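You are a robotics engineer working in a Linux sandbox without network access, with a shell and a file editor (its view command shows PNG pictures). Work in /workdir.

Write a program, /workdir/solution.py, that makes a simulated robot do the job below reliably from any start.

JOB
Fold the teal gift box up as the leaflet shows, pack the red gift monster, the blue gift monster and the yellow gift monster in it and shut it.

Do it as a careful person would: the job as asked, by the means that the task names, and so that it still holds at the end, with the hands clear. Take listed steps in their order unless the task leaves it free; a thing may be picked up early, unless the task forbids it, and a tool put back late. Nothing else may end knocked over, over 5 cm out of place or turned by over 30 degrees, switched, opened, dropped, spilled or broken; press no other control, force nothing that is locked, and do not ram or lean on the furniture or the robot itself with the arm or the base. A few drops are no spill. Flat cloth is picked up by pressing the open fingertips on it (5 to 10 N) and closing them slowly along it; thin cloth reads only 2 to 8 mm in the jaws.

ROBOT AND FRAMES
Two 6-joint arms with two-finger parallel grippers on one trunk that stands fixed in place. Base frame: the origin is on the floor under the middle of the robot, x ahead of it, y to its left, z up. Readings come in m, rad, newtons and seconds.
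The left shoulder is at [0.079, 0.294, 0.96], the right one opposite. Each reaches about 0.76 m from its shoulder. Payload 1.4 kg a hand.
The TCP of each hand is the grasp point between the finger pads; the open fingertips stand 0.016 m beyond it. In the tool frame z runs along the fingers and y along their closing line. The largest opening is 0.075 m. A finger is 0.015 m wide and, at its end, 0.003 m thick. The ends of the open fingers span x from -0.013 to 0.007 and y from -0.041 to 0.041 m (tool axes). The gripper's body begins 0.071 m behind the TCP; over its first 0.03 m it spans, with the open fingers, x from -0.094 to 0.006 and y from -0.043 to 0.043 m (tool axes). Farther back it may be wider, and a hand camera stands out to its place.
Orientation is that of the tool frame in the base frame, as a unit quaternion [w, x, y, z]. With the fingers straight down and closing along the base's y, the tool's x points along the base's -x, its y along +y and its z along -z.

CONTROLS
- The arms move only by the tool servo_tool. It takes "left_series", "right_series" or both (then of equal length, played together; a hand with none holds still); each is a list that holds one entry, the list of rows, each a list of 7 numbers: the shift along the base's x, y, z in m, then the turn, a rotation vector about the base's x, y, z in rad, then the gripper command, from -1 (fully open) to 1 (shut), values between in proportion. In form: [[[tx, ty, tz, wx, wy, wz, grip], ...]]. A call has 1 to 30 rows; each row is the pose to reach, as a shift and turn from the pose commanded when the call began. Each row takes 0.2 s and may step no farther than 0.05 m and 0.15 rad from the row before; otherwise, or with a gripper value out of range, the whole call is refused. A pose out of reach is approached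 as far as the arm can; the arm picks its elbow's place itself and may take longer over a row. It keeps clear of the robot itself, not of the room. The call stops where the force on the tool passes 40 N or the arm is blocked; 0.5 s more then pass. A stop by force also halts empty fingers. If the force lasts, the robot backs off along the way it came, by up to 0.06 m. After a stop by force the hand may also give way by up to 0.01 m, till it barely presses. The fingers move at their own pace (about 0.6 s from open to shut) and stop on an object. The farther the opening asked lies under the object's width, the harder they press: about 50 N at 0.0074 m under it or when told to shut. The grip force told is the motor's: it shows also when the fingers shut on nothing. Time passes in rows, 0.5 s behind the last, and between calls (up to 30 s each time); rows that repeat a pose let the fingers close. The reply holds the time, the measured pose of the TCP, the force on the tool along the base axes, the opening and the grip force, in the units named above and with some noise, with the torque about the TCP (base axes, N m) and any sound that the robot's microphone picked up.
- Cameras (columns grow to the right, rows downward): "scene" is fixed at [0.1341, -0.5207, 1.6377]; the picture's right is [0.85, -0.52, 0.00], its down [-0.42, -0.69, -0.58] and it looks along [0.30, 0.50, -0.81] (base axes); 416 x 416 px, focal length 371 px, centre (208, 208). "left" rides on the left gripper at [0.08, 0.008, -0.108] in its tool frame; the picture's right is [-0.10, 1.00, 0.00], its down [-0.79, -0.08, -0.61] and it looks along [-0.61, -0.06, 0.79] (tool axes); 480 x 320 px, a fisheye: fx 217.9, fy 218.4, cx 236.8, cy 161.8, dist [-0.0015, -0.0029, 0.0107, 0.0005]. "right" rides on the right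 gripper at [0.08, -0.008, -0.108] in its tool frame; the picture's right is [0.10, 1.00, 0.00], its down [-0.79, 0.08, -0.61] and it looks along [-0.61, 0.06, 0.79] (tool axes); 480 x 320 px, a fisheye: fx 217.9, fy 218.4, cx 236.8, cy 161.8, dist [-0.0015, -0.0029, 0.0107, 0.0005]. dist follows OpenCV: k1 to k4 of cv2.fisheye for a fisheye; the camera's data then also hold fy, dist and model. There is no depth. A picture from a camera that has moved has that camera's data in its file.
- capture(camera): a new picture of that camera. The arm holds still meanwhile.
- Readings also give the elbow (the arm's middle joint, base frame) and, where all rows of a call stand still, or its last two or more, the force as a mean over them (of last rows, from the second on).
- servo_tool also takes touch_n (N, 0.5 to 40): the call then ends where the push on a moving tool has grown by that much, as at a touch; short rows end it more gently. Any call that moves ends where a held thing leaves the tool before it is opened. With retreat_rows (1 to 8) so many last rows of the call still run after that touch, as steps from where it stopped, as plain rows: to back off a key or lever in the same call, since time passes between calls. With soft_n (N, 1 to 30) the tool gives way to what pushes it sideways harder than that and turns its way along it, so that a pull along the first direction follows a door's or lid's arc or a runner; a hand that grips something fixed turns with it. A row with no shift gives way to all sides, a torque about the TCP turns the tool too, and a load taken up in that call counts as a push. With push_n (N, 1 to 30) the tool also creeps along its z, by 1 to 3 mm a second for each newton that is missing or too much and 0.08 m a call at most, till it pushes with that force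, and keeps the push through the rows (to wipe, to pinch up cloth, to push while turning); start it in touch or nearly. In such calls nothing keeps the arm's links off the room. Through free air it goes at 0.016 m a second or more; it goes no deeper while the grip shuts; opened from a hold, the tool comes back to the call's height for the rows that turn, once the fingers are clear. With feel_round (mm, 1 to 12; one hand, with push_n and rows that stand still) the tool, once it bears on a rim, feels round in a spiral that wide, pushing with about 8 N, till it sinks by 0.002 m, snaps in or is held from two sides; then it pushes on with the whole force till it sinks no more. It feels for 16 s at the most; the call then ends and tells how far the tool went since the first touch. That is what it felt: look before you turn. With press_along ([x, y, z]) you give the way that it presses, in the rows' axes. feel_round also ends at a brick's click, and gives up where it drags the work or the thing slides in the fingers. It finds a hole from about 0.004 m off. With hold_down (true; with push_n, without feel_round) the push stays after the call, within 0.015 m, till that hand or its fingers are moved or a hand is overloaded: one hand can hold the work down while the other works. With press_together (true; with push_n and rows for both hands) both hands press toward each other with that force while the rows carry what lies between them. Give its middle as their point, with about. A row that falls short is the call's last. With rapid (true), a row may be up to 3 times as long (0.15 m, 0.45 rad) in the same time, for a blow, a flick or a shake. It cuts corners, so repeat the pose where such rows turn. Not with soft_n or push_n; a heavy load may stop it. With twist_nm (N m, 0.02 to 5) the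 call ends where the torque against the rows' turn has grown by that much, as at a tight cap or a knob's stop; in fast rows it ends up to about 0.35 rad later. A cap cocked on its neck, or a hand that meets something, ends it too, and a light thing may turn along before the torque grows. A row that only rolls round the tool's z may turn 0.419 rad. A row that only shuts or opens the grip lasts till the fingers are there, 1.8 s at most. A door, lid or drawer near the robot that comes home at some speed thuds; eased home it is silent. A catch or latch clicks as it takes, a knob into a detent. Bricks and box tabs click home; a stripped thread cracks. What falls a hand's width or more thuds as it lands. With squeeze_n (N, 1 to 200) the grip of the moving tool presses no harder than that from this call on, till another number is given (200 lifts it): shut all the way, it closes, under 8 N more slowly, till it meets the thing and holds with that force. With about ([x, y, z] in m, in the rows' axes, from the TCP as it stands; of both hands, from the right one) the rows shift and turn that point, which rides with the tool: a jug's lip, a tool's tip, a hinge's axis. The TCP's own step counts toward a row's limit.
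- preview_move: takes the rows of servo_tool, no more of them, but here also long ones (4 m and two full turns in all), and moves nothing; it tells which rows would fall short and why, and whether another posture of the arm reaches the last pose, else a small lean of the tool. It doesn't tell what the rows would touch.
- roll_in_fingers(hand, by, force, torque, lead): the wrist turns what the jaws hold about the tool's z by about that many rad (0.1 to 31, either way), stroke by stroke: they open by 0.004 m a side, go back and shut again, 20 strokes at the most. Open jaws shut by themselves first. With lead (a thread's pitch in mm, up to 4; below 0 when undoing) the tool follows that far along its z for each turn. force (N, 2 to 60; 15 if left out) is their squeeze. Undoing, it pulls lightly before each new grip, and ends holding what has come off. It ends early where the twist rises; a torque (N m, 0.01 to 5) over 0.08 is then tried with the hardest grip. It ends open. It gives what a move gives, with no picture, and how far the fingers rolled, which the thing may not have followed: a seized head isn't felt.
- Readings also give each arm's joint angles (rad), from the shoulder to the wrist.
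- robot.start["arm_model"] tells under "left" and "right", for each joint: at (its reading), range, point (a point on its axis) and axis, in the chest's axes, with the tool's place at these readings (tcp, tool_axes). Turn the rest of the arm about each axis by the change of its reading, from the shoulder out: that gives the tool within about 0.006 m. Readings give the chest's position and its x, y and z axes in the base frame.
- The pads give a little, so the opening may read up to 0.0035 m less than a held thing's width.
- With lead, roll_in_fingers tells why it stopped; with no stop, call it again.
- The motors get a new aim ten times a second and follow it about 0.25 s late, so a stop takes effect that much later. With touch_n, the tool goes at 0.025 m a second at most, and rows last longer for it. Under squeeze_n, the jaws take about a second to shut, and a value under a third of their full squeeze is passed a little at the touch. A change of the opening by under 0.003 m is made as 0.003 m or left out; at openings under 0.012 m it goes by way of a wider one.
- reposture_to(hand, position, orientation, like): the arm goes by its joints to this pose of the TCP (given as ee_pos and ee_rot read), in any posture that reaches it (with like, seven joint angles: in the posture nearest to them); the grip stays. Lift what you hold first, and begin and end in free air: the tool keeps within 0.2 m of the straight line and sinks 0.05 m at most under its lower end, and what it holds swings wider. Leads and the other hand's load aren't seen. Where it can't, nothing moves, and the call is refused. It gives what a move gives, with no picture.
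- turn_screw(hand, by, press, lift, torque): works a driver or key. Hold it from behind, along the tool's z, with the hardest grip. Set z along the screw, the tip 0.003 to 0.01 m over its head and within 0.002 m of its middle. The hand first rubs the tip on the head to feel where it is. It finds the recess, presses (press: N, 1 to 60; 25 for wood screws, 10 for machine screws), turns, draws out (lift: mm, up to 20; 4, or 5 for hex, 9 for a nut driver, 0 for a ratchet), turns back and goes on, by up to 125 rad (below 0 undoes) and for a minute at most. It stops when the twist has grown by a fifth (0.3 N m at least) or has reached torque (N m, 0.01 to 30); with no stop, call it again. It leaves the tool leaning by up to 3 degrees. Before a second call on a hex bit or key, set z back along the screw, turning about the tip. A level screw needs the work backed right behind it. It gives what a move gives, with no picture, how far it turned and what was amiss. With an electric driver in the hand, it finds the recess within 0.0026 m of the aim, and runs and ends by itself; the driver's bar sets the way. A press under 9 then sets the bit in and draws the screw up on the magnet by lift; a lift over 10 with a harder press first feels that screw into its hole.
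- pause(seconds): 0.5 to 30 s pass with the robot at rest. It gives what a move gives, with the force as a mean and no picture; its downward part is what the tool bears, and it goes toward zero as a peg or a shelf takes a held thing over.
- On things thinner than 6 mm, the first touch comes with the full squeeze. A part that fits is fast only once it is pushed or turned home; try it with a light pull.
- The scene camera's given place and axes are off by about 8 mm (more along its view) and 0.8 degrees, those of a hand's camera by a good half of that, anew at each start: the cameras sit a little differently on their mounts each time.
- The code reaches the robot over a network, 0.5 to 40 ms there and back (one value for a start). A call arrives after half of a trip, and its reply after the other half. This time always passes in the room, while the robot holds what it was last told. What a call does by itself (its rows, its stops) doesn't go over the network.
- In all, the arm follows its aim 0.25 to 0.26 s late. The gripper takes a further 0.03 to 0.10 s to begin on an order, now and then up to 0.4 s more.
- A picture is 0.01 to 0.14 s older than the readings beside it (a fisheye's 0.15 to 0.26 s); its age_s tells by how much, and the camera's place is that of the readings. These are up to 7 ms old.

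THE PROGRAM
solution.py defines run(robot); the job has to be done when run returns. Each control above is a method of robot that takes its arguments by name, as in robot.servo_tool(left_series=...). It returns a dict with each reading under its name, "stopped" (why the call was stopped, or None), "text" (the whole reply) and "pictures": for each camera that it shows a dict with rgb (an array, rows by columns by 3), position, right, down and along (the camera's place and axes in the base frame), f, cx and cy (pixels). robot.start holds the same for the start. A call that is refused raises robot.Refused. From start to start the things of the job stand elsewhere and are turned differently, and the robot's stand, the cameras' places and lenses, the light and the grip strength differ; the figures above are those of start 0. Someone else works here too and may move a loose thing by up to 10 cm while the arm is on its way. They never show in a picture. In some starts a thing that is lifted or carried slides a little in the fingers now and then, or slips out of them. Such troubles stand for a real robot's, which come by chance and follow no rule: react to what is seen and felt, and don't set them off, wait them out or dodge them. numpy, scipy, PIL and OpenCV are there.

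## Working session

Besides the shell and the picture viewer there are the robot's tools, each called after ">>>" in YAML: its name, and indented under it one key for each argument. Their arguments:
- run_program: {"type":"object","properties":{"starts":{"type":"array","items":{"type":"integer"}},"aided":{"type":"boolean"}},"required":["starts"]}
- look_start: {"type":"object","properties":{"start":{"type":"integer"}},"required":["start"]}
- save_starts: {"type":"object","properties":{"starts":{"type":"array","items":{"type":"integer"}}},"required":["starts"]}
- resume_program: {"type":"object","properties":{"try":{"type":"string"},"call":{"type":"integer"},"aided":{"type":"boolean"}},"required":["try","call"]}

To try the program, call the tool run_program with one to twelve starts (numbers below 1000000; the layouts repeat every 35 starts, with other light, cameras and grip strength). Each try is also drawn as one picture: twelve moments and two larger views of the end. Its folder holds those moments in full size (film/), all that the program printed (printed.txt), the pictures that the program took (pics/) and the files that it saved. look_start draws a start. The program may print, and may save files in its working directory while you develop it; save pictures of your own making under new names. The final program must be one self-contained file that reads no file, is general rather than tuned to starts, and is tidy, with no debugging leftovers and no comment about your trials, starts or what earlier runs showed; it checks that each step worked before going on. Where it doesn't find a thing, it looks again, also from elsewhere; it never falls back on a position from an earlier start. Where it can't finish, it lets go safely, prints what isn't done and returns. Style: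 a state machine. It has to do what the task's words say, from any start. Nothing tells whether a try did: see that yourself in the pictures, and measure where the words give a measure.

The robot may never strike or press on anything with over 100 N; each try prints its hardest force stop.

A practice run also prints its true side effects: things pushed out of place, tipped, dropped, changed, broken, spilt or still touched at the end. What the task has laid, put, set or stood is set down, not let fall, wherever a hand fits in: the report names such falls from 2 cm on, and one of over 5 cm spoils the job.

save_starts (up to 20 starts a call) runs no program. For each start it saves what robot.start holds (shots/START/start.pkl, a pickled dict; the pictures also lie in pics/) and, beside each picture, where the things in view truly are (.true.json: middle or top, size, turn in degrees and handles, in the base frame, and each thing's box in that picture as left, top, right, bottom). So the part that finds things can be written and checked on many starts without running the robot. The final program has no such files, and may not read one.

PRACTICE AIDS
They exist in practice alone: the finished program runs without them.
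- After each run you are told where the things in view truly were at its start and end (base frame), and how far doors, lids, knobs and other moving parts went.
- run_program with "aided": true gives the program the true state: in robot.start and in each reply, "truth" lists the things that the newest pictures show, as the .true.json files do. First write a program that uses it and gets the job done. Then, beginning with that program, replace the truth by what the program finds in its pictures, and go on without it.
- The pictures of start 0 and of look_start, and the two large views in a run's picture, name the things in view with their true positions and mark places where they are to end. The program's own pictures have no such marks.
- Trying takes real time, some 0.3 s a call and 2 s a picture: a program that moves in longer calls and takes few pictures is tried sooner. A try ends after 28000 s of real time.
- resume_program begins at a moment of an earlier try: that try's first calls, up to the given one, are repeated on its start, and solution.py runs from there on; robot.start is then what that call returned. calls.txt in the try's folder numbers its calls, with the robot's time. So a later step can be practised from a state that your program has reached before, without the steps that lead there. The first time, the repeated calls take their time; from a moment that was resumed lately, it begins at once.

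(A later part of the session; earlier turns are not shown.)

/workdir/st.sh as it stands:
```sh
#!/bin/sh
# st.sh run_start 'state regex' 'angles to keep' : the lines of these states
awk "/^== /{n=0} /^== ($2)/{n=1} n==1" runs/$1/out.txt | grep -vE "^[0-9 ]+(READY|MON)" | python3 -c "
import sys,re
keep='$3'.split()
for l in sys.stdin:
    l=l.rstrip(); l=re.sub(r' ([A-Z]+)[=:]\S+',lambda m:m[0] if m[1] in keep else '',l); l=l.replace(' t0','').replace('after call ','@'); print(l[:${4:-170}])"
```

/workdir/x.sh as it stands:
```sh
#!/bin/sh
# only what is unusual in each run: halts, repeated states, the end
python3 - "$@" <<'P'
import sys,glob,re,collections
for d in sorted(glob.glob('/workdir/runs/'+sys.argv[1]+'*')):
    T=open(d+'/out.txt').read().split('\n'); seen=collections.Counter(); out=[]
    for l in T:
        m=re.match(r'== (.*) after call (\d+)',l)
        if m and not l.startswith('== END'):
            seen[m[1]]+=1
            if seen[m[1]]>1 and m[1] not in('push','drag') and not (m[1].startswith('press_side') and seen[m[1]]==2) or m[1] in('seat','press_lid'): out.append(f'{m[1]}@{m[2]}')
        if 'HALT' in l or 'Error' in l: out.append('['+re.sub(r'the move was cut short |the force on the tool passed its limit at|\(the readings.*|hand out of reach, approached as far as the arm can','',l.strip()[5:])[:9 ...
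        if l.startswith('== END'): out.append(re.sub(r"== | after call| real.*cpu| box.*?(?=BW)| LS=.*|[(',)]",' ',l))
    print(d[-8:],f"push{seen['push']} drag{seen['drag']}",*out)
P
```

>>> run_program:
  starts: [140,112,123,133,137,124,134,145,117,130]
  aided: true

```text
start 140: the program ran to its end; ended at 868 s after 502 calls; force stops 0; side effects: none; picture: runs/103_start140/film.png
truly, at the start (base frame, m): teal gift box middle [0.521, 0.232, 0.741], turned -28.0 degrees; gift monster middle [0.586, -0.062, 0.76], turned 111.0 degrees; teal gift box inside top [0.522, 0.233, 0.743], turned -28.0 degrees; gift monster middle [0.51, -0.091, 0.759], turned 111.0 degrees; gift monster middle [0.436, -0.12, 0.76], turned 111.0 degrees; teal gift box left front ear middle [0.374, 0.197, 0.741], turned to -0.0 degrees (shut 90.0, open 0.0); teal gift box wall top middle [0.461, 0.12, 0.741], turned to -0.0 degrees (shut 90.0, open 0.0); teal gift box left side middle [0.421, 0.285, 0.741], turned to 0.0 degrees (shut 90.0, open 0.0); teal gift box front wall middle [0.474, 0.145, 0.741], turned to -0.0 degrees (shut 90.0, open 0.0); teal gift box inner wall middle [0.448, 0.096, 0.741], turned to -0.0 degrees (shut 90.0, open 0.0); teal gift box left back ear middle [0.467, 0.372, 0.741], turned to 0.0 degrees (shut 90.0, open 0.0); teal gift box right front ear middle [0.574, 0.09, 0.741], turned to -0.0 degrees (shut 90.0, open 0.0); teal gift box back wall middle [0.567, 0.319, 0.741], turned to -0.0 degrees (shut 90.0, open 0.0); teal gift box right side middle [0.621, 0.178, 0.741], turned to 0.0 degrees (shut 90.0, open 0.0); gift tray middle [0.511, -0.091, 0.745], turned 111.0 degrees; teal gift box left lid wing middle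 [0.522, 0.453, 0.741], turned to 0.0 degrees (shut 90.0, open 0.0)
truly, at the end (base frame, m): teal gift box wall top middle [0.441, 0.008, 0.791], turned to 81.0 degrees (shut 90.0, open 0.0); teal gift box front wall middle [0.441, 0.004, 0.766], turned to 89.5 degrees (shut 90.0, open 0.0); teal gift box back wall middle [0.447, 0.154, 0.766], turned to 87.6 degrees (shut 90.0, open 0.0); teal gift box inner wall middle [0.441, 0.012, 0.767], turned to 98.0 degrees (shut 90.0, open 0.0); teal gift box lid middle [0.444, 0.086, 0.787], turned to 95.1 degrees (shut 90.0, open 0.0); teal gift box left lid wing middle [0.361, 0.087, 0.769], turned to 94.7 degrees (shut 90.0, open 0.0); teal gift box left side middle [0.355, 0.082, 0.766], turned to 91.0 degrees (shut 90.0, open 0.0); gift tray middle [0.511, -0.091, 0.745], turned 111.0 degrees; teal gift box right side middle [0.533, 0.075, 0.766], turned to 90.1 degrees (shut 90.0, open 0.0)
truly, parts that move: teal gift box left front ear turns from 90 (shut) to 0 (open) degrees: -0 at the start, -78.8 to 172 on the way, 89.6 at the end; teal gift box wall top turns from 90 (shut) to 0 (open) degrees: -0 at the start, -0 to 83.9 on the way, 81 at the end; teal gift box left side turns from 90 (shut) to 0 (open) degrees: 0 at the start, 0 to 161.3 on the way, 91 at the end; teal gift box front wall turns from 90 (shut) to 0 (open) degrees: -0 at the start, -0.2 to 90.7 on the way, 89.5 at the end; teal gift box inner wall turns from 90 (shut) to 0 (open) degrees: -0 at the start, -0 to 110.2 on the way, 98 at the end; teal gift box left back ear turns from 90 (shut) to 0 (open) degrees: 0 at the start, -78.9 to 172.1 on the way, 89.5 at the end; teal gift box right front ear turns from 90 (shut) to 0 (open)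 degrees: -0 at the start, -77.3 to 172 on the way, 89.6 at the end; teal gift box back wall turns from 90 (shut) to 0 (open) degrees: -0 at the start, -1.8 to 90.5 on the way, 87.6 at the end

start 112: the program ran to its end; ended at 857 s after 539 calls; force stops 0; side effects: none; picture: runs/103_start112/film.png
truly, at the start (base frame, m): teal gift box middle [0.507, 0.162, 0.741], turned 2.0 degrees; gift monster middle [0.514, -0.096, 0.76], turned 177.0 degrees; teal gift box inside top [0.507, 0.163, 0.743], turned 2.0 degrees; gift monster middle [0.509, -0.177, 0.759], turned 177.0 degrees; gift monster middle [0.505, -0.257, 0.76], turned 177.0 degrees; teal gift box left side middle [0.393, 0.158, 0.741], turned to 0.0 degrees (shut 90.0, open 0.0); teal gift box left front ear middle [0.397, 0.058, 0.741], turned to -0.0 degrees (shut 90.0, open 0.0); teal gift box left back ear middle [0.39, 0.256, 0.741], turned to 0.0 degrees (shut 90.0, open 0.0); gift tray middle [0.51, -0.176, 0.745], turned 177.0 degrees; teal gift box front wall middle [0.51, 0.063, 0.741], turned to -0.0 degrees (shut 90.0, open 0.0); teal gift box wall top middle [0.511, 0.035, 0.741], turned to -0.0 degrees (shut 90.0, open 0.0); teal gift box inner wall middle [0.512, 0.008, 0.741], turned to -0.0 degrees (shut 90.0, open 0.0); teal gift box back wall middle [0.503, 0.26, 0.741], turned to -0.0 degrees (shut 90.0, open 0.0); teal gift box left lid wing middle [0.397, 0.353, 0.741], turned to 0.0 degrees (shut 90.0, open 0.0); teal gift box lid middle [0.5, 0.354, 0.741], turned to 0.0 degrees (shut 90.0, open 0.0); teal gift box right side middle [0.62, 0.166, 0.741], turned to 0.0 degrees (shut 90.0, open 0.0)
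truly, at the end (base frame, m): teal gift box wall top middle [0.445, -0.017, 0.791], turned to 83.9 degrees (shut 90.0, open 0.0); teal gift box front wall middle [0.445, -0.02, 0.766], turned to 89.5 degrees (shut 90.0, open 0.0); teal gift box inner wall middle [0.445, -0.013, 0.767], turned to 95.4 degrees (shut 90.0, open 0.0); teal gift box back wall middle [0.442, 0.129, 0.766], turned to 87.6 degrees (shut 90.0, open 0.0); teal gift box lid middle [0.443, 0.061, 0.787], turned to 95.1 degrees (shut 90.0, open 0.0); teal gift box left side middle [0.355, 0.052, 0.766], turned to 91.3 degrees (shut 90.0, open 0.0); teal gift box left lid wing middle [0.361, 0.057, 0.769], turned to 95.8 degrees (shut 90.0, open 0.0); gift tray middle [0.51, -0.176, 0.745], turned 177.0 degrees; teal gift box right side middle [0.532, 0.056, 0.766], turned to 89.7 degrees (shut 90.0, open 0.0)
truly, parts that move: teal gift box left side turns from 90 (shut) to 0 (open) degrees: 0 at the start, -2.8 to 161 on the way, 91.3 at the end; teal gift box left front ear turns from 90 (shut) to 0 (open) degrees: -0 at the start, -78.7 to 172 on the way, 89.6 at the end; teal gift box left back ear turns from 90 (shut) to 0 (open) degrees: 0 at the start, -78.7 to 172.1 on the way, 89.5 at the end; teal gift box front wall turns from 90 (shut) to 0 (open) degrees: -0 at the start, -0 to 90.7 on the way, 89.5 at the end; teal gift box wall top turns from 90 (shut) to 0 (open) degrees: -0 at the start, -0.1 to 98.7 on the way, 83.9 at the end; teal gift box inner wall turns from 90 (shut) to 0 (open) degrees: -0 at the start, -0 to 110.2 on the way, 95.4 at the end; teal gift box back wall turns from 90 (shut) to 0 (open) degrees: -0 at the start, -1.9 to 90.5 on the way, 87.6 at the end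; teal gift box left lid wing turns from 90 (shut) to 0 (open) degrees: 0 at the start, 0 to 172 on the way, 95.8 at the end

start 123: the program ran to its end; ended at 388 s after 259 calls; force stops 1, the hardest at 40 N; side effects: none; picture: runs/103_start123/film.png
truly, at the start (base frame, m): teal gift box middle [0.415, 0.253, 0.741], turned -105.0 degrees; gift monster middle [0.424, -0.104, 0.76], turned -51.0 degrees; teal gift box inside top [0.416, 0.253, 0.743], turned -105.0 degrees; gift monster middle [0.487, -0.052, 0.759], turned -51.0 degrees; gift monster middle [0.549, -0.002, 0.76], turned -51.0 degrees; teal gift box front wall middle [0.319, 0.279, 0.741], turned to -0.0 degrees (shut 90.0, open 0.0); teal gift box wall top middle [0.292, 0.286, 0.741], turned to -0.0 degrees (shut 90.0, open 0.0); teal gift box right front ear middle [0.289, 0.17, 0.741], turned to -0.0 degrees (shut 90.0, open 0.0); teal gift box inner wall middle [0.266, 0.293, 0.741], turned to 0.0 degrees (shut 90.0, open 0.0); teal gift box right side middle [0.385, 0.144, 0.741], turned to 0.0 degrees (shut 90.0, open 0.0); teal gift box left front ear middle [0.348, 0.389, 0.741], turned to -0.0 degrees (shut 90.0, open 0.0); teal gift box left side middle [0.444, 0.363, 0.741], turned to 0.0 degrees (shut 90.0, open 0.0); teal gift box back wall middle [0.51, 0.228, 0.741], turned to -0.0 degrees (shut 90.0, open 0.0); teal gift box right back ear middle [0.48, 0.118, 0.741], turned to 0.0 degrees (shut 90.0, open 0.0); teal gift box left back ear middle [0.539, 0.338, 0.741], turned to 0.0 degrees (shut 90.0, open 0.0); teal gift box lid middle [0.6, 0.204, 0.741], turned to 0.0 degrees (shut 90.0, open 0.0)
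truly, at the end (base frame, m): teal gift box middle [0.368, 0.167, 0.742], turned -69.0 degrees; gift monster middle [0.422, -0.106, 0.76], turned -50.0 degrees; teal gift box inside top [0.37, 0.167, 0.743], turned -69.0 degrees; gift monster middle [0.485, -0.055, 0.759], turned -50.0 degrees; gift monster middle [0.546, -0.004, 0.76], turned -50.0 degrees; teal gift box right front ear middle [0.323, 0.087, 0.765], turned to 90.7 degrees (shut 90.0, open 0.0); teal gift box right side middle [0.399, 0.084, 0.766], turned to 91.8 degrees (shut 90.0, open 0.0); teal gift box left side middle [0.337, 0.249, 0.766], turned to 91.7 degrees (shut 90.0, open 0.0); teal gift box left back ear middle [0.412, 0.248, 0.765], turned to 91.2 degrees (shut 90.0, open 0.0); teal gift box left front ear middle [0.283, 0.197, 0.765], turned to 93.2 degrees (shut 90.0, open 0.0); teal gift box front wall middle [0.276, 0.132, 0.742], turned to 0.4 degrees (shut 90.0, open 0.0); teal gift box wall top middle [0.25, 0.122, 0.742], turned to -0.0 degrees (shut 90.0, open 0.0); teal gift box right back ear middle [0.487, 0.126, 0.766], turned to 17.7 degrees (shut 90.0, open 0.0); teal gift box inner wall middle [0.224, 0.112, 0.742], turned to 0.1 degrees (shut 90.0, open 0.0); gift tray middle [0.484, -0.056, 0.745], turned -51.0 degrees; teal gift box back wall middle [0.461, 0.201, 0.742], turned to -0.2 degrees (shut 90.0, open 0.0)
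truly, parts that move: teal gift box front wall turns from 90 (shut) to 0 (open) degrees: -0 at the start, -0 to 1.9 on the way, 0.4 at the end; teal gift box wall top turns from 90 (shut) to 0 (open) degrees: -0 at the start, -0.1 to -0 on the way, -0 at the end; teal gift box right front ear turns from 90 (shut) to 0 (open) degrees: -0 at the start, -73.1 to 172 on the way, 90.7 at the end; teal gift box inner wall turns from 90 (shut) to 0 (open) degrees: 0 at the start, 0 to 0.1 on the way, 0.1 at the end; teal gift box right side turns from 90 (shut) to 0 (open) degrees: 0 at the start, -0.1 to 159.3 on the way, 91.8 at the end; teal gift box left front ear turns from 90 (shut) to 0 (open) degrees: -0 at the start, -78.9 to 172 on the way, 93.2 at the end; teal gift box left side turns from 90 (shut) to 0 (open) degrees: 0 at the start, 0 to 161.5 on the way, 91.7 at the end; teal gift box back wall turns from 90 (shut) to 0 (open) degrees: -0 at the start, -1.8 to 2.8 on the way, -0.2 at the end

start 133: the program ran to its end; ended at 856 s after 514 calls; force stops 1, the hardest at 41 N; side effects: none; picture: runs/103_start133/film.png
truly, at the start (base frame, m): teal gift box middle [0.336, 0.263, 0.741], turned -22.0 degrees; gift monster middle [0.47, -0.03, 0.76], turned 161.0 degrees; teal gift box inside top [0.336, 0.265, 0.743], turned -22.0 degrees; gift monster middle [0.443, -0.107, 0.759], turned 161.0 degrees; gift monster middle [0.417, -0.182, 0.76], turned 161.0 degrees; teal gift box front wall middle [0.299, 0.172, 0.741], turned to -0.0 degrees (shut 90.0, open 0.0); teal gift box wall top middle [0.289, 0.146, 0.741], turned to -0.0 degrees (shut 90.0, open 0.0); teal gift box right front ear middle [0.404, 0.129,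 0.741], turned to -0.0 degrees (shut 90.0, open 0.0); teal gift box right side middle [0.441, 0.222, 0.741], turned to 0.0 degrees (shut 90.0, open 0.0); teal gift box inner wall middle [0.279, 0.12, 0.741], turned to -0.0 degrees (shut 90.0, open 0.0); teal gift box left front ear middle [0.193, 0.212, 0.741], turned to -0.0 degrees (shut 90.0, open 0.0); teal gift box left side middle [0.23, 0.305, 0.741], turned to 0.0 degrees (shut 90.0, open 0.0); orange jumper middle [0.563, -0.387, 0.769], its own corners (two of the hem, then the upper outer ends) [[0.669, -0.394, 0.744], [0.465, -0.458, 0.743], [0.509, -0.398, 0.743], [0.56, -0.336, 0.743]], the middle of its top edge [0.594, -0.442, 0.741], 17% lying open; teal gift box back wall middle [0.372, 0.355, 0.741], turned to -0.0 degrees (shut 90.0, open 0.0); teal gift box right back ear middle [0.477, 0.313, 0.741], turned to 0.0 degrees (shut 90.0, open 0.0); teal gift box left back ear middle [0.266, 0.397, 0.741], turned to 0.0 degrees (shut 90.0, open 0.0)
truly, at the end (base frame, m): teal gift box middle [0.426, 0.126, 0.741], turned -13.0 degrees; teal gift box wall top middle [0.411, 0.056, 0.791], turned to 83.4 degrees (shut 90.0, open 0.0); teal gift box front wall middle [0.41, 0.053, 0.766], turned to 89.5 degrees (shut 90.0, open 0.0); teal gift box inner wall middle [0.411, 0.06, 0.767], turned to 95.7 degrees (shut 90.0, open 0.0); teal gift box left back ear middle [0.382, 0.208, 0.766], turned to 89.4 degrees (shut 90.0, open 0.0); teal gift box back wall middle [0.443, 0.199, 0.766], turned to 87.6 degrees (shut 90.0, open 0.0); teal gift box lid middle [0.428, 0.132, 0.787], turned to 95.1 degrees (shut 90.0, open 0.0); teal gift box left lid wing middle [0.347, 0.149, 0.769], turned to 95.3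 degrees (shut 90.0, open 0.0); gift tray middle [0.443, -0.106, 0.745], turned 161.0 degrees; teal gift box left side middle [0.339, 0.145, 0.766], turned to 89.7 degrees (shut 90.0, open 0.0); teal gift box right side middle [0.513, 0.106, 0.766], turned to 91.1 degrees (shut 90.0, open 0.0); gift box leaflet middle [0.794, 0.156, 0.873], turned -99.0 degrees; orange jumper middle [0.563, -0.387, 0.769], its own corners (two of the hem, then the upper outer ends) [[0.669, -0.394, 0.744], [0.465, -0.458, 0.743], [0.509, -0.398, 0.743], [0.56, -0.336, 0.743]], the middle of its top edge [0.594, -0.442, 0.741], 17% lying open
truly, parts that move: teal gift box front wall turns from 90 (shut) to 0 (open) degrees: -0 at the start, -0 to 91.3 on the way, 89.5 at the end; teal gift box wall top turns from 90 (shut) to 0 (open) degrees: -0 at the start, -0 to 96.4 on the way, 83.4 at the end; teal gift box right front ear turns from 90 (shut) to 0 (open) degrees: -0 at the start, -75.8 to 172 on the way, 89.6 at the end; teal gift box right side turns from 90 (shut) to 0 (open) degrees: 0 at the start, -0.1 to 160.1 on the way, 91.1 at the end; teal gift box inner wall turns from 90 (shut) to 0 (open) degrees: -0 at the start, -0 to 109.8 on the way, 95.7 at the end; teal gift box left front ear turns from 90 (shut) to 0 (open) degrees: -0 at the start, -31.3 to 172 on the way, 89.6 at the end; teal gift box left side turns from 90 (shut) to 0 (open) degrees: 0 at the start, -2.1 to 146.6 on the way, 89.7 at the end; teal gift box back wall turns from 90 (shut) to 0 (open) degrees: -0 at the start, -1.7 to 90.6 on the way, 87.6 at the end

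start 137: the program ran to its end; ended at 665 s after 427 calls; force stops 0; side effects: none; picture: runs/103_start137/film.png
truly, at the start (base frame, m): teal gift box middle [0.437, 0.214, 0.741], turned 10.0 degrees; gift monster middle [0.258, -0.001, 0.76], turned -164.0 degrees; teal gift box inside top [0.437, 0.216, 0.743], turned 10.0 degrees; gift monster middle [0.281, -0.079, 0.759], turned -164.0 degrees; gift monster middle [0.304, -0.156, 0.76], turned -164.0 degrees; gift tray middle [0.281, -0.078, 0.745], turned -164.0 degrees; teal gift box left front ear middle [0.343, 0.096, 0.741], turned to -0.0 degrees (shut 90.0, open 0.0); teal gift box left side middle [0.325, 0.195, 0.741], turned to 0.0 degrees (shut 90.0, open 0.0); teal gift box left back ear middle [0.309, 0.292, 0.741], turned to 0.0 degrees (shut 90.0, open 0.0); teal gift box inner wall middle [0.464, 0.063, 0.741], turned to -0.0 degrees (shut 90.0, open 0.0); teal gift box wall top middle [0.459, 0.09, 0.741], turned to -0.0 degrees (shut 90.0, open 0.0); teal gift box front wall middle [0.454, 0.117, 0.741], turned to -0.0 degrees (shut 90.0, open 0.0); teal gift box back wall middle [0.42, 0.312, 0.741], turned to -0.0 degrees (shut 90.0, open 0.0); teal gift box left lid wing middle [0.302, 0.389, 0.741], turned to 0.0 degrees (shut 90.0, open 0.0); teal gift box lid middle [0.404, 0.404, 0.741], turned to 0.0 degrees (shut 90.0, open 0.0); teal gift box right side middle [0.549, 0.234, 0.741], turned to 0.0 degrees (shut 90.0, open 0.0)
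truly, at the end (base frame, m): teal gift box middle [0.358, 0.161, 0.741], turned -98.0 degrees; gift monster middle [0.258, -0.001, 0.76], turned -164.0 degrees; teal gift box inside top [0.36, 0.161, 0.743], turned -98.0 degrees; gift monster middle [0.281, -0.079, 0.759], turned -164.0 degrees; gift monster middle [0.304, -0.156, 0.76], turned -164.0 degrees; teal gift box right side middle [0.345, 0.073, 0.766], turned to 90.6 degrees (shut 90.0, open 0.0); teal gift box left side middle [0.37, 0.249, 0.766], turned to 91.3 degrees (shut 90.0, open 0.0); teal gift box right back ear middle [0.419, 0.091, 0.766], turned to 90.5 degrees (shut 90.0, open 0.0); teal gift box wall top middle [0.288, 0.171, 0.791], turned to 83.3 degrees (shut 90.0, open 0.0); teal gift box left back ear middle [0.437, 0.212, 0.765], turned to 89.3 degrees (shut 90.0, open 0.0); teal gift box right lid wing middle [0.521, 0.038, 0.804], turned to 39.0 degrees (shut 90.0, open 0.0); gift tray middle [0.281, -0.078, 0.745], turned -164.0 degrees; teal gift box inner wall middle [0.291, 0.171, 0.767], turned to 95.8 degrees (shut 90.0, open 0.0); teal gift box front wall middle [0.284, 0.172, 0.766], turned to 89.5 degrees (shut 90.0, open 0.0); teal gift box left lid wing middle [0.544, 0.219, 0.81], turned to 94.3 degrees (shut 90.0, open 0.0); teal gift box back wall middle [0.453, 0.148, 0.752], turned to 25.8 degrees (shut 90.0, open 0.0)
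truly, parts that move: teal gift box left front ear turns from 90 (shut) to 0 (open) degrees: -0 at the start, -78.9 to 172 on the way, 89.6 at the end; teal gift box left side turns from 90 (shut) to 0 (open) degrees: 0 at the start, 0 to 161.5 on the way, 91.3 at the end; teal gift box left back ear turns from 90 (shut) to 0 (open) degrees: 0 at the start, -78.9 to 172 on the way, 89.3 at the end; teal gift box inner wall turns from 90 (shut) to 0 (open) degrees: -0 at the start, -0 to 109.4 on the way, 95.8 at the end; teal gift box wall top turns from 90 (shut) to 0 (open) degrees: -0 at the start, -0 to 97.3 on the way, 83.3 at the end; teal gift box front wall turns from 90 (shut) to 0 (open) degrees: -0 at the start, -0 to 90.7 on the way, 89.5 at the end; teal gift box back wall turns from 90 (shut) to 0 (open) degrees: -0 at the start, -1.8 to 83.1 on the way, 25.8 at the end; teal gift box left lid wing turns from 90 (shut) to 0 (open) degrees: 0 at the start, 0 to 172 on the way, 94.3 at the end

start 124: the program ran to its end; ended at 806 s after 500 calls; force stops 0; side effects: none; picture: runs/103_start124/film.png
truly, at the start (base frame, m): teal gift box middle [0.479, 0.207, 0.741], turned 20.0 degrees; gift monster middle [0.583, -0.051, 0.76], turned 109.0 degrees; teal gift box inside top [0.478, 0.209, 0.743], turned 20.0 degrees; gift monster middle [0.506, -0.077, 0.759], turned 109.0 degrees; gift monster middle [0.431, -0.103, 0.76], turned 109.0 degrees; teal gift box left side middle [0.372, 0.169, 0.741], turned to 0.0 degrees (shut 90.0, open 0.0); teal gift box left back ear middle [0.339, 0.261, 0.741], turned to 0.0 degrees (shut 90.0, open 0.0); teal gift box left front ear middle [0.406, 0.075, 0.741], turned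 to -0.0 degrees (shut 90.0, open 0.0); orange jumper middle [0.613, -0.387, 0.769], its own corners (two of the hem, then the upper outer ends) [[0.719, -0.394, 0.744], [0.515, -0.457, 0.743], [0.559, -0.398, 0.743], [0.61, -0.336, 0.743]], the middle of its top edge [0.644, -0.441, 0.741], 17% lying open; teal gift box left lid wing middle [0.316, 0.356, 0.741], turned to 0.0 degrees (shut 90.0, open 0.0); teal gift box back wall middle [0.446, 0.3, 0.741], turned to -0.0 degrees (shut 90.0, open 0.0); teal gift box front wall middle [0.513, 0.114, 0.741], turned to -0.0 degrees (shut 90.0, open 0.0); teal gift box wall top middle [0.522, 0.088, 0.741], turned to -0.0 degrees (shut 90.0, open 0.0); teal gift box inner wall middle [0.531, 0.062, 0.741], turned to -0.0 degrees (shut 90.0, open 0.0); teal gift box lid middle [0.414, 0.388, 0.741], turned to 0.0 degrees (shut 90.0, open 0.0); teal gift box right side middle [0.586, 0.246, 0.741], turned to 0.0 degrees (shut 90.0, open 0.0)
truly, at the end (base frame, m): teal gift box wall top middle [0.426, -0.002, 0.791], turned to 82.4 degrees (shut 90.0, open 0.0); teal gift box front wall middle [0.426, -0.006, 0.766], turned to 89.5 degrees (shut 90.0, open 0.0); teal gift box inner wall middle [0.426, 0.002, 0.767], turned to 96.7 degrees (shut 90.0, open 0.0); teal gift box back wall middle [0.428, 0.144, 0.766], turned to 87.6 degrees (shut 90.0, open 0.0); teal gift box lid flap middle [0.426, 0.006, 0.765], turned to 85.4 degrees (shut 90.0, open 0.0); teal gift box lid middle [0.427, 0.076, 0.788], turned to 94.4 degrees (shut 90.0, open 0.0); teal gift box left lid wing middle [0.346, 0.074, 0.77], turned to 99.5 degrees (shut 90.0, open 0.0); teal gift box left side middle [0.338, 0.07, 0.766], turned to 89.8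 degrees (shut 90.0, open 0.0); gift tray middle [0.507, -0.077, 0.745], turned 109.0 degrees; teal gift box right side middle [0.516, 0.068, 0.766], turned to 89.9 degrees (shut 90.0, open 0.0); orange jumper middle [0.613, -0.387, 0.769], its own corners (two of the hem, then the upper outer ends) [[0.719, -0.394, 0.744], [0.515, -0.457, 0.743], [0.559, -0.398, 0.743], [0.61, -0.336, 0.743]], the middle of its top edge [0.644, -0.441, 0.741], 17% lying open
truly, parts that move: teal gift box left side turns from 90 (shut) to 0 (open) degrees: 0 at the start, -2.7 to 161.4 on the way, 89.8 at the end; teal gift box left back ear turns from 90 (shut) to 0 (open) degrees: 0 at the start, -78.9 to 172.1 on the way, 89.7 at the end; teal gift box left front ear turns from 90 (shut) to 0 (open) degrees: -0 at the start, -78.9 to 172 on the way, 89.6 at the end; teal gift box left lid wing turns from 90 (shut) to 0 (open) degrees: 0 at the start, -0.1 to 172 on the way, 99.5 at the end; teal gift box back wall turns from 90 (shut) to 0 (open) degrees: -0 at the start, -1.9 to 90.5 on the way, 87.6 at the end; teal gift box front wall turns from 90 (shut) to 0 (open) degrees: -0 at the start, -0 to 90.7 on the way, 89.5 at the end; teal gift box wall top turns from 90 (shut) to 0 (open) degrees: -0 at the start, -0 to 98.2 on the way, 82.4 at the end; teal gift box inner wall turns from 90 (shut) to 0 (open) degrees: -0 at the start, -0 to 110.1 on the way, 96.7 at the end

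start 134: the program ran to its end; ended at 714 s after 451 calls; force stops 0; side effects: none; picture: runs/103_start134/film.png
truly, at the start (base frame, m): teal gift box middle [0.501, 0.128, 0.741], turned -51.0 degrees; gift monster middle [0.503, -0.131, 0.76], turned 170.0 degrees; teal gift box inside top [0.503, 0.129, 0.743], turned -51.0 degrees; gift monster middle [0.489, -0.211, 0.759], turned 170.0 degrees; gift monster middle [0.476, -0.29, 0.76], turned 170.0 degrees; teal gift box left front ear middle [0.352, 0.154, 0.741], turned to -0.0 degrees (shut 90.0, open 0.0); gift tray middle [0.489, -0.21, 0.745], turned 170.0 degrees; teal gift box inner wall middle [0.381, 0.032, 0.741], turned to 0.0 degrees (shut 90.0, open 0.0); teal gift box wall top middle [0.403, 0.049, 0.741], turned to -0.0 degrees (shut 90.0, open 0.0); teal gift box front wall middle [0.424, 0.066, 0.741], turned to -0.0 degrees (shut 90.0, open 0.0); teal gift box left side middle [0.43, 0.217, 0.741], turned to 0.0 degrees (shut 90.0, open 0.0); teal gift box right front ear middle [0.495, -0.023, 0.741], turned to -0.0 degrees (shut 90.0, open 0.0); teal gift box left back ear middle [0.507, 0.278, 0.741], turned to 0.0 degrees (shut 90.0, open 0.0); teal gift box right side middle [0.573, 0.04, 0.741], turned to 0.0 degrees (shut 90.0, open 0.0); teal gift box back wall middle [0.578, 0.19, 0.741], turned to -0.0 degrees (shut 90.0, open 0.0); teal gift box right back ear middle [0.649, 0.101, 0.741], turned to 0.0 degrees (shut 90.0, open 0.0)
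truly, at the end (base frame, m): teal gift box middle [0.4, 0.053, 0.741], turned -11.0 degrees; teal gift box wall top middle [0.386, -0.017, 0.791], turned to 85.8 degrees (shut 90.0, open 0.0); teal gift box front wall middle [0.385, -0.02, 0.766], turned to 89.4 degrees (shut 90.0, open 0.0); teal gift box inner wall middle [0.387, -0.013, 0.767], turned to 93.7 degrees (shut 90.0, open 0.0); teal gift box back wall middle [0.415, 0.126, 0.766], turned to 87.6 degrees (shut 90.0, open 0.0); teal gift box lid middle [0.401, 0.06, 0.787], turned to 95.1 degrees (shut 90.0, open 0.0); teal gift box left lid wing middle [0.32, 0.074, 0.769], turned to 95.0 degrees (shut 90.0, open 0.0); teal gift box left side middle [0.313, 0.07, 0.766], turned to 89.7 degrees (shut 90.0, open 0.0); teal gift box right side middle [0.487, 0.035, 0.766], turned to 91.1 degrees (shut 90.0, open 0.0); gift tray middle [0.492, -0.215, 0.745], turned 170.0 degrees
truly, parts that move: teal gift box left front ear turns from 90 (shut) to 0 (open) degrees: -0 at the start, -78.9 to 172 on the way, 89.6 at the end; teal gift box inner wall turns from 90 (shut) to 0 (open) degrees: 0 at the start, 0 to 109.2 on the way, 93.7 at the end; teal gift box wall top turns from 90 (shut) to 0 (open) degrees: -0 at the start, -0 to 98.3 on the way, 85.8 at the end; teal gift box front wall turns from 90 (shut) to 0 (open) degrees: -0 at the start, -0 to 90.6 on the way, 89.4 at the end; teal gift box left side turns from 90 (shut) to 0 (open) degrees: 0 at the start, -2.7 to 161.3 on the way, 89.7 at the end; teal gift box right front ear turns from 90 (shut) to 0 (open) degrees: -0 at the start, -76.8 to 172 on the way, 89.6 at the end; teal gift box left back ear turns from 90 (shut) to 0 (open) degrees: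 0 at the start, -78.8 to 172.1 on the way, 89.6 at the end; teal gift box right side turns from 90 (shut) to 0 (open) degrees: 0 at the start, -0.1 to 160.4 on the way, 91.1 at the end

start 145: the program ran to its end; ended at 752 s after 461 calls; force stops 0; side effects: none; picture: runs/103_start145/film.png
truly, at the start (base frame, m): teal gift box middle [0.458, 0.249, 0.741], turned -19.0 degrees; gift monster middle [0.516, -0.106, 0.76], turned 81.0 degrees; teal gift box inside top [0.459, 0.251, 0.743], turned -19.0 degrees; gift monster middle [0.436, -0.093, 0.759], turned 81.0 degrees; gift monster middle [0.357, -0.08, 0.76], turned 81.0 degrees; teal gift box left front ear middle [0.319, 0.191, 0.741], turned to -0.0 degrees (shut 90.0, open 0.0); teal gift box left side middle [0.351, 0.286, 0.741], turned to 0.0 degrees (shut 90.0, open 0.0); teal gift box front wall middle [0.427, 0.156, 0.741], turned to -0.0 degrees (shut 90.0, open 0.0); teal gift box wall top middle [0.418, 0.129, 0.741], turned to -0.0 degrees (shut 90.0, open 0.0); teal gift box left back ear middle [0.383, 0.379, 0.741], turned to 0.0 degrees (shut 90.0, open 0.0); teal gift box inner wall middle [0.409, 0.103, 0.741], turned to -0.0 degrees (shut 90.0, open 0.0); teal gift box back wall middle [0.49, 0.343, 0.741], turned to -0.0 degrees (shut 90.0, open 0.0); teal gift box right front ear middle [0.534, 0.118, 0.741], turned to -0.0 degrees (shut 90.0, open 0.0); teal gift box right side middle [0.566, 0.212, 0.741], turned to 0.0 degrees (shut 90.0, open 0.0); teal gift box left lid wing middle [0.424, 0.467, 0.741], turned to 0.0 degrees (shut 90.0, open 0.0); teal gift box lid middle [0.521, 0.431, 0.741], turned to 0.0 degrees (shut 90.0, open 0.0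)
truly, at the end (base frame, m): teal gift box wall top middle [0.413, 0.006, 0.791], turned to 83.0 degrees (shut 90.0, open 0.0); teal gift box back wall middle [0.417, 0.152, 0.766], turned to 87.6 degrees (shut 90.0, open 0.0); teal gift box front wall middle [0.413, 0.003, 0.766], turned to 89.5 degrees (shut 90.0, open 0.0); teal gift box inner wall middle [0.413, 0.01, 0.767], turned to 96.1 degrees (shut 90.0, open 0.0); teal gift box lid middle [0.415, 0.084, 0.787], turned to 94.9 degrees (shut 90.0, open 0.0); gift tray middle [0.437, -0.093, 0.745], turned 81.0 degrees; teal gift box left lid wing middle [0.332, 0.084, 0.769], turned to 94.1 degrees (shut 90.0, open 0.0); teal gift box left side middle [0.326, 0.079, 0.766], turned to 89.8 degrees (shut 90.0, open 0.0); teal gift box right side middle [0.504, 0.074, 0.766], turned to 90.5 degrees (shut 90.0, open 0.0)
truly, parts that move: teal gift box left front ear turns from 90 (shut) to 0 (open) degrees: -0 at the start, -78.6 to 172 on the way, 89.6 at the end; teal gift box left side turns from 90 (shut) to 0 (open) degrees: 0 at the start, -2.8 to 161 on the way, 89.8 at the end; teal gift box front wall turns from 90 (shut) to 0 (open) degrees: -0 at the start, -0 to 90.7 on the way, 89.5 at the end; teal gift box wall top turns from 90 (shut) to 0 (open) degrees: -0 at the start, -0 to 98.3 on the way, 83 at the end; teal gift box left back ear turns from 90 (shut) to 0 (open) degrees: 0 at the start, -78.6 to 172.1 on the way, 89.4 at the end; teal gift box inner wall turns from 90 (shut) to 0 (open) degrees: -0 at the start, -0 to 109.8 on the way, 96.1 at the end; teal gift box back wall turns from 90 (shut) to 0 (open) degrees: -0 at the start, -1.9 to 90.5 on the way, 87.6 at the end; teal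 gift box right front ear turns from 90 (shut) to 0 (open) degrees: -0 at the start, -75.6 to 172 on the way, 89.6 at the end

start 117: the program ran to its end; ended at 476 s after 321 calls; force stops 0; side effects: none; picture: runs/103_start117/film.png
truly, at the start (base frame, m): teal gift box middle [0.449, 0.198, 0.741], turned -65.0 degrees; gift monster middle [0.576, -0.101, 0.76], turned 97.0 degrees; teal gift box inside top [0.451, 0.199, 0.743], turned -65.0 degrees; gift monster middle [0.495, -0.111, 0.759], turned 97.0 degrees; gift monster middle [0.416, -0.121, 0.76], turned 97.0 degrees; teal gift box inner wall middle [0.31, 0.133, 0.741], turned to -0.0 degrees (shut 90.0, open 0.0); teal gift box wall top middle [0.334, 0.144, 0.741], turned to -0.0 degrees (shut 90.0, open 0.0); teal gift box front wall middle [0.36, 0.156, 0.741], turned to -0.0 degrees (shut 90.0, open 0.0); teal gift box left front ear middle [0.31, 0.259, 0.741], turned to -0.0 degrees (shut 90.0, open 0.0); teal gift box left side middle [0.401, 0.301, 0.741], turned to 0.0 degrees (shut 90.0, open 0.0); teal gift box right front ear middle [0.407, 0.053, 0.741], turned to -0.0 degrees (shut 90.0, open 0.0); teal gift box right side middle [0.498, 0.096, 0.741], turned to 0.0 degrees (shut 90.0, open 0.0); teal gift box back wall middle [0.538, 0.241, 0.741], turned to -0.0 degrees (shut 90.0, open 0.0); teal gift box left back ear middle [0.489, 0.343, 0.741], turned to 0.0 degrees (shut 90.0, open 0.0); teal gift box right back ear middle [0.586, 0.138, 0.741], turned to 0.0 degrees (shut 90.0, open 0.0); orange jumper middle [0.663, -0.437, 0.769], its own corners (two of the hem, then the upper outer ends) [[0.769, -0.444, 0.744], [0.565, -0.508, 0.743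], [0.609, -0.448, 0.743], [0.66, -0.386, 0.743]], the middle of its top edge [0.694, -0.492, 0.741], 17% lying open
truly, at the end (base frame, m): teal gift box middle [0.352, 0.128, 0.741], turned -92.0 degrees; gift monster middle [0.576, -0.101, 0.76], turned 97.0 degrees; teal gift box inside top [0.354, 0.128, 0.743], turned -92.0 degrees; gift monster middle [0.495, -0.111, 0.759], turned 97.0 degrees; gift monster middle [0.416, -0.121, 0.76], turned 97.0 degrees; teal gift box right side middle [0.349, 0.039, 0.766], turned to 90.4 degrees (shut 90.0, open 0.0); teal gift box left side middle [0.355, 0.216, 0.766], turned to 91.5 degrees (shut 90.0, open 0.0); teal gift box right back ear middle [0.42, 0.064, 0.766], turned to 90.4 degrees (shut 90.0, open 0.0); teal gift box left back ear middle [0.425, 0.186, 0.765], turned to 89.3 degrees (shut 90.0, open 0.0); teal gift box wall top middle [0.281, 0.131, 0.791], turned to 84.7 degrees (shut 90.0, open 0.0); teal gift box inner wall middle [0.285, 0.131, 0.767], turned to 94.4 degrees (shut 90.0, open 0.0); teal gift box left lid wing middle [0.536, 0.225, 0.799], turned to 0.1 degrees (shut 90.0, open 0.0); teal gift box front wall middle [0.278, 0.131, 0.766], turned to 89.4 degrees (shut 90.0, open 0.0); teal gift box right lid wing middle [0.528, 0.019, 0.8], turned to 1.2 degrees (shut 90.0, open 0.0); teal gift box back wall middle [0.447, 0.125, 0.753], turned to 28.9 degrees (shut 90.0, open 0.0); teal gift box lid middle [0.53, 0.122, 0.798], turned to -0.6 degrees (shut 90.0, open 0.0)
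truly, parts that move: teal gift box inner wall turns from 90 (shut) to 0 (open) degrees: -0 at the start, -0 to 110.7 on the way, 94.4 at the end; teal gift box wall top turns from 90 (shut) to 0 (open) degrees: -0 at the start, -0 to 97.9 on the way, 84.7 at the end; teal gift box front wall turns from 90 (shut) to 0 (open) degrees: -0 at the start, -0 to 90.6 on the way, 89.4 at the end; teal gift box left front ear turns from 90 (shut) to 0 (open) degrees: -0 at the start, -78.8 to 172 on the way, 89.6 at the end; teal gift box left side turns from 90 (shut) to 0 (open) degrees: 0 at the start, -2.8 to 161 on the way, 91.5 at the end; teal gift box right front ear turns from 90 (shut) to 0 (open) degrees: -0 at the start, -76.6 to 172 on the way, 89.6 at the end; teal gift box right side turns from 90 (shut) to 0 (open) degrees: 0 at the start, -0.1 to 160.4 on the way, 90.4 at the end; teal gift box back wall turns from 90 (shut) to 0 (open) degrees: -0 at the start, -1.9 to 81.9 on the way, 28.9 at the end

start 130: the program ran to its end; ended at 878 s after 571 calls; force stops 0; side effects: none; picture: runs/103_start130/film.png
truly, at the start (base frame, m): teal gift box middle [0.327, 0.198, 0.741], turned 4.0 degrees; gift monster middle [0.435, -0.256, 0.76], turned 17.0 degrees; teal gift box inside top [0.327, 0.2, 0.743], turned 4.0 degrees; gift monster middle [0.411, -0.178, 0.759], turned 17.0 degrees; gift monster middle [0.387, -0.102, 0.76], turned 17.0 degrees; teal gift box front wall middle [0.334, 0.1, 0.741], turned to -0.0 degrees (shut 90.0, open 0.0); teal gift box right side middle [0.441, 0.206, 0.741], turned to 0.0 degrees (shut 90.0, open 0.0); gift tray middle [0.411, -0.179, 0.745], turned 17.0 degrees; teal gift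 box wall top middle [0.336, 0.072, 0.741], turned to -0.0 degrees (shut 90.0, open 0.0); teal gift box back wall middle [0.32, 0.297, 0.741], turned to -0.0 degrees (shut 90.0, open 0.0); teal gift box right front ear middle [0.448, 0.107, 0.741], turned to -0.0 degrees (shut 90.0, open 0.0); teal gift box left side middle [0.214, 0.19, 0.741], turned to 0.0 degrees (shut 90.0, open 0.0); teal gift box inner wall middle [0.338, 0.045, 0.741], turned to -0.0 degrees (shut 90.0, open 0.0); teal gift box right back ear middle [0.434, 0.304, 0.741], turned to 0.0 degrees (shut 90.0, open 0.0); teal gift box left front ear middle [0.221, 0.091, 0.741], turned to -0.0 degrees (shut 90.0, open 0.0); teal gift box left back ear middle [0.207, 0.288, 0.741], turned to 0.0 degrees (shut 90.0, open 0.0)
truly, at the end (base frame, m): teal gift box wall top middle [0.418, 0.0, 0.791], turned to 83.6 degrees (shut 90.0, open 0.0); teal gift box front wall middle [0.418, -0.004, 0.766], turned to 89.5 degrees (shut 90.0, open 0.0); teal gift box inner wall middle [0.418, 0.003, 0.767], turned to 95.5 degrees (shut 90.0, open 0.0); teal gift box lid flap middle [0.418, 0.008, 0.768], turned to 86.1 degrees (shut 90.0, open 0.0); teal gift box back wall middle [0.428, 0.146, 0.766], turned to 87.5 degrees (shut 90.0, open 0.0); teal gift box lid middle [0.423, 0.078, 0.789], turned to 93.7 degrees (shut 90.0, open 0.0); teal gift box left lid wing middle [0.34, 0.08, 0.77], turned to 94.9 degrees (shut 90.0, open 0.0); gift tray middle [0.411, -0.179, 0.745], turned 17.0 degrees; teal gift box left side middle [0.334, 0.076, 0.766], turned to 91.2 degrees (shut 90.0, open 0.0); teal gift box right side middle [0.511, 0.065, 0.766], turned to 91.1 degrees (shut 90.0, open 0.0); gift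 box leaflet middle [0.802, 0.184, 0.873], turned -86.0 degrees; orange jumper middle [0.563, -0.437, 0.769], its own corners (two of the hem, then the upper outer ends) [[0.669, -0.444, 0.744], [0.465, -0.508, 0.743], [0.509, -0.448, 0.743], [0.56, -0.386, 0.743]], the middle of its top edge [0.594, -0.492, 0.741], 17% lying open
truly, parts that move: teal gift box front wall turns from 90 (shut) to 0 (open) degrees: -0 at the start, -0 to 90.7 on the way, 89.5 at the end; teal gift box right side turns from 90 (shut) to 0 (open) degrees: 0 at the start, -0.1 to 159.9 on the way, 91.1 at the end; teal gift box wall top turns from 90 (shut) to 0 (open) degrees: -0 at the start, -0.1 to 98.2 on the way, 83.6 at the end; teal gift box back wall turns from 90 (shut) to 0 (open) degrees: -0 at the start, -1.9 to 90.5 on the way, 87.5 at the end; teal gift box right front ear turns from 90 (shut) to 0 (open) degrees: -0 at the start, -74.9 to 172 on the way, 89.6 at the end; teal gift box left side turns from 90 (shut) to 0 (open) degrees: 0 at the start, -2.7 to 161.2 on the way, 91.2 at the end; teal gift box inner wall turns from 90 (shut) to 0 (open) degrees: -0 at the start, -0 to 110.5 on the way, 95.5 at the end; teal gift box right back ear turns from 90 (shut) to 0 (open) degrees: 0 at the start, -74.9 to 172.1 on the way, 89.5 at the end
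```

```bash
cd /workdir; ./x.sh 103; ./st.sh 103_start117 "raise_wings" "BW LID LLW RLW LF" 190 | head -30; ./st.sh 103_start137 "raise_wings|press_wing" "BW LID LLW RLW LF" 190 | head -50
```

```text
start112 push2 drag7 press_wing left@322 press_wing left@347 press_wing right@386 back_wall@412 [464 the blue monster is not where it was] pack blue@471 [489 the right hand cannot reach [472.  88. 855.]]  END   done     539 t=856.5 =65 BW=88 LID=95 LF=84 
start117 push1 drag4 [266 the right arm would come too near something at [518.   6. 811.]] raise_wings@273 [277 the right arm would come too near something at [517.   5. 810.]] raise_wings@297 [301 the right arm would come too near something at [536.   8. 810.]] raise_wings@321  END   raise_wings     321 t=476.1 =41 BW=29 
start123 push2 drag2 [196 (stopped in row 5 (right hand):  40 N ] fold_ear right back@205 fold_ear right back@232 fold_ear right back@259  END   fold_ear    right    back    259 t=388.4 =109 box [368 167 742] -69 t0 
start124 push2 drag4 press_wing left@321 press_wing right@349 back_wall@374 [439 the right hand cannot reach [474.  93. 855.]] [474 the box is not as it was] shut@481  END   done     500 t=806.0 =90 BW=88 LID=94 LF=85 
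start130 push5 drag5 [259 (left : row 1 (row 1: the arm would meet the other arm; short by 0.019 m and 0.052 rad] front_wall@279 back_wall@389 [456 (stopped in row 2 (right hand): the arm was blocked; the commanded pose is now the mea] pack blue@465 [508 the box cannot be made out] pack yellow@515 [545 the box is not as it was] shut@552  END   done     571 t=878.2 =60 BW=88 LID=94 LF=86 
start133 push4 drag4 [111 (stopped in row 2 (left hand):  41 N ] [318 the box is not as it was] press_wing left@327 [347 the box is not as it was] press_wing right@356 back_wall@383 [397 the box is not as it was] lid_flap@404 [436 the right hand cannot reach [413. 167. 855.]]  END   done     514 t=855.6 =154 BW=88 LID=95 LF=85? 
start134 push2 drag3 back_wall@320 [402 the yellow monster is not in the hand] pack yellow@409  END   done     451 t=713.9 =44 BW=88 LID=95 LF=84 
start137 push3 drag6 fold_ear right back@223 press_wing right@374 press_wing right@403 [407 the box is not as it was] press_wing right@427  END   press_wing    right    427 t=665.1 =61 BW=26 
start140 push3 drag6 fold_ear right back@231 back_wall@389  END   done     502 t=868.0 =137 BW=88 LID=95 LF=85 
start145 push4 drag3 back_wall@349  END   done     461 t=751.8 =76 BW=88 LID=95 LF=85 
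== raise_wings @262 t=404.6
   HALT 266 the right arm would come too near something at [518.   6. 811.]
273 LOOK [-8.5  9.4  1.2] 91168 1248 LF:7/0 | box [346 120 741] -92 BW=29
== raise_wings @273 t=416.6
   HALT 277 the right arm would come too near something at [517.   5. 810.]
284 LOOK [-8.6  8.9  1.2] 91267 1290 LF:6/0 LLW:4/0 | box [346 120 741] -92 BW=29
== raise_wings @297 t=446.1
   HALT 301 the right arm would come too near something at [536.   8. 810.]
308 LOOK [-7.9  8.1  2. ] 92626 895 LF:5/0 | box [346  91 741] -83 BW=29
== raise_wings @321 t=476.1
== raise_wings @318 t=505.4
323 edge: L tip(-105 180 72) err(-2 -1 -1) F(1 -0 -1) g2.2 R tip(107 182 71) err(4 1 -2) F(-2 1 -1) g2.2 | box [336 179 744] -88 t1 BW=26 LLW=33 RLW=36
324 up: L tip(-89 177 82) err(-3 1 0) F(0 -0 -0) g2.2 R tip(83 177 81) err(-2 1 -1) F(0 0 -0) g2.2 | box [337 180 748] -88 t3 BW=26 LID=4 LLW=83 RLW=88
329 LOOK [-2.4 -4.8 -1.5] 84705 1175 LF:29/1 LLW:44/40 RLW:48/44 | box [330 181 741] -89 BW=27 LLW=40 RLW=44
== press_wing left @329 t=522.7
334 rocked: R tip(27 179 1) err(-3 -5 -1) F(-4 3 -14) g0.0 | box [339 181 774] -89 t26 BW=26 LLW=40 RLW=43
335 ready: L tip(-106 202 31) err(1 -5 -4) F(-0 1 1) g29.7 | box [339 181 774] -89 t26 BW=26 LLW=40 RLW=43
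336 135: L tip(-52 202 24) err(-1 -5 -10) F(4 -0 -3) g29.9 | box [339 181 774] -89 t26 BW=26 LLW=159 RLW=43
337 top: L tip(-52 202 15) err(-10 -5 1) F(4 2 -12) g29.2 | box [339 181 774] -89 t26 BW=26 LLW=172 RLW=43
345 LOOK [-1.1 -4.8 -1.2] 123193 1688 LLW:99/94 | box [331 181 741] -89 BW=26 LLW=94 RLW=43
== press_wing right @358 t=565.7
363 rocked: L tip(-19 178 4) err(-1 -7 2) F(0 1 -8) g0.0 | box [353 165 774] -98 t26 BW=26 LLW=94 RLW=43
364 ready: R tip(110 205 37) err(4 -1 -1) F(-3 1 -1) g29.9 | box [353 165 774] -98 t26 BW=26 LLW=94 RLW=43
365 135: R tip(51 186 12) err(0 -20 -22) F(-2 1 -3) g29.9 | box [353 165 774] -98 t26 BW=26 LLW=94 RLW=39
366 top: R tip(47 188 7) err(5 -18 -8) F(-4 3 -11) g29.3 | box [353 165 774] -98 t26 BW=26 LLW=94 RLW=39
374 LOOK [-1.  -5.8 -1.7] 125341 2701 RLW:45/39 | box [344 166 741] -98 BW=26 LLW=94 RLW=39
== press_wing right @374 t=590.4
379 rocked: L tip(-16 177 4) err(2 -8 1) F(-0 1 -8) g0.0 | box [353 165 774] -98 t26 BW=26 LLW=94 RLW=39
380 ready: R tip(112 204 34) err(5 -3 -1) F(-3 1 -2) g29.9 | box [354 165 774] -98 t26 BW=26 LLW=94 RLW=38
381 135: R tip(51 187 12) err(-1 -19 -22) F(-1 0 -3) g29.5 | box [354 164 774] -98 t26 BW=26 LLW=94 RLW=39
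382 top: R tip(47 189 7) err(5 -17 -8) F(-4 3 -11) g29.3 | box [354 164 774] -98 t26 BW=26 LLW=94 RLW=39
390 LOOK [-1.9 -6.1 -1.3] 125977 2629 LLW:100/94 RLW:43/39 | box [346 166 741] -98 BW=26 LLW=94 RLW=39
== press_wing right @403 t=634.8
   HALT 407 the box is not as it was
416 LOOK [-0.2 -3.8 -1.1] 124382 2403 LLW:100/94 | box [338 177 741] -80 BW=26 LLW=94 RLW=39
== press_wing right @427 t=665.1
```

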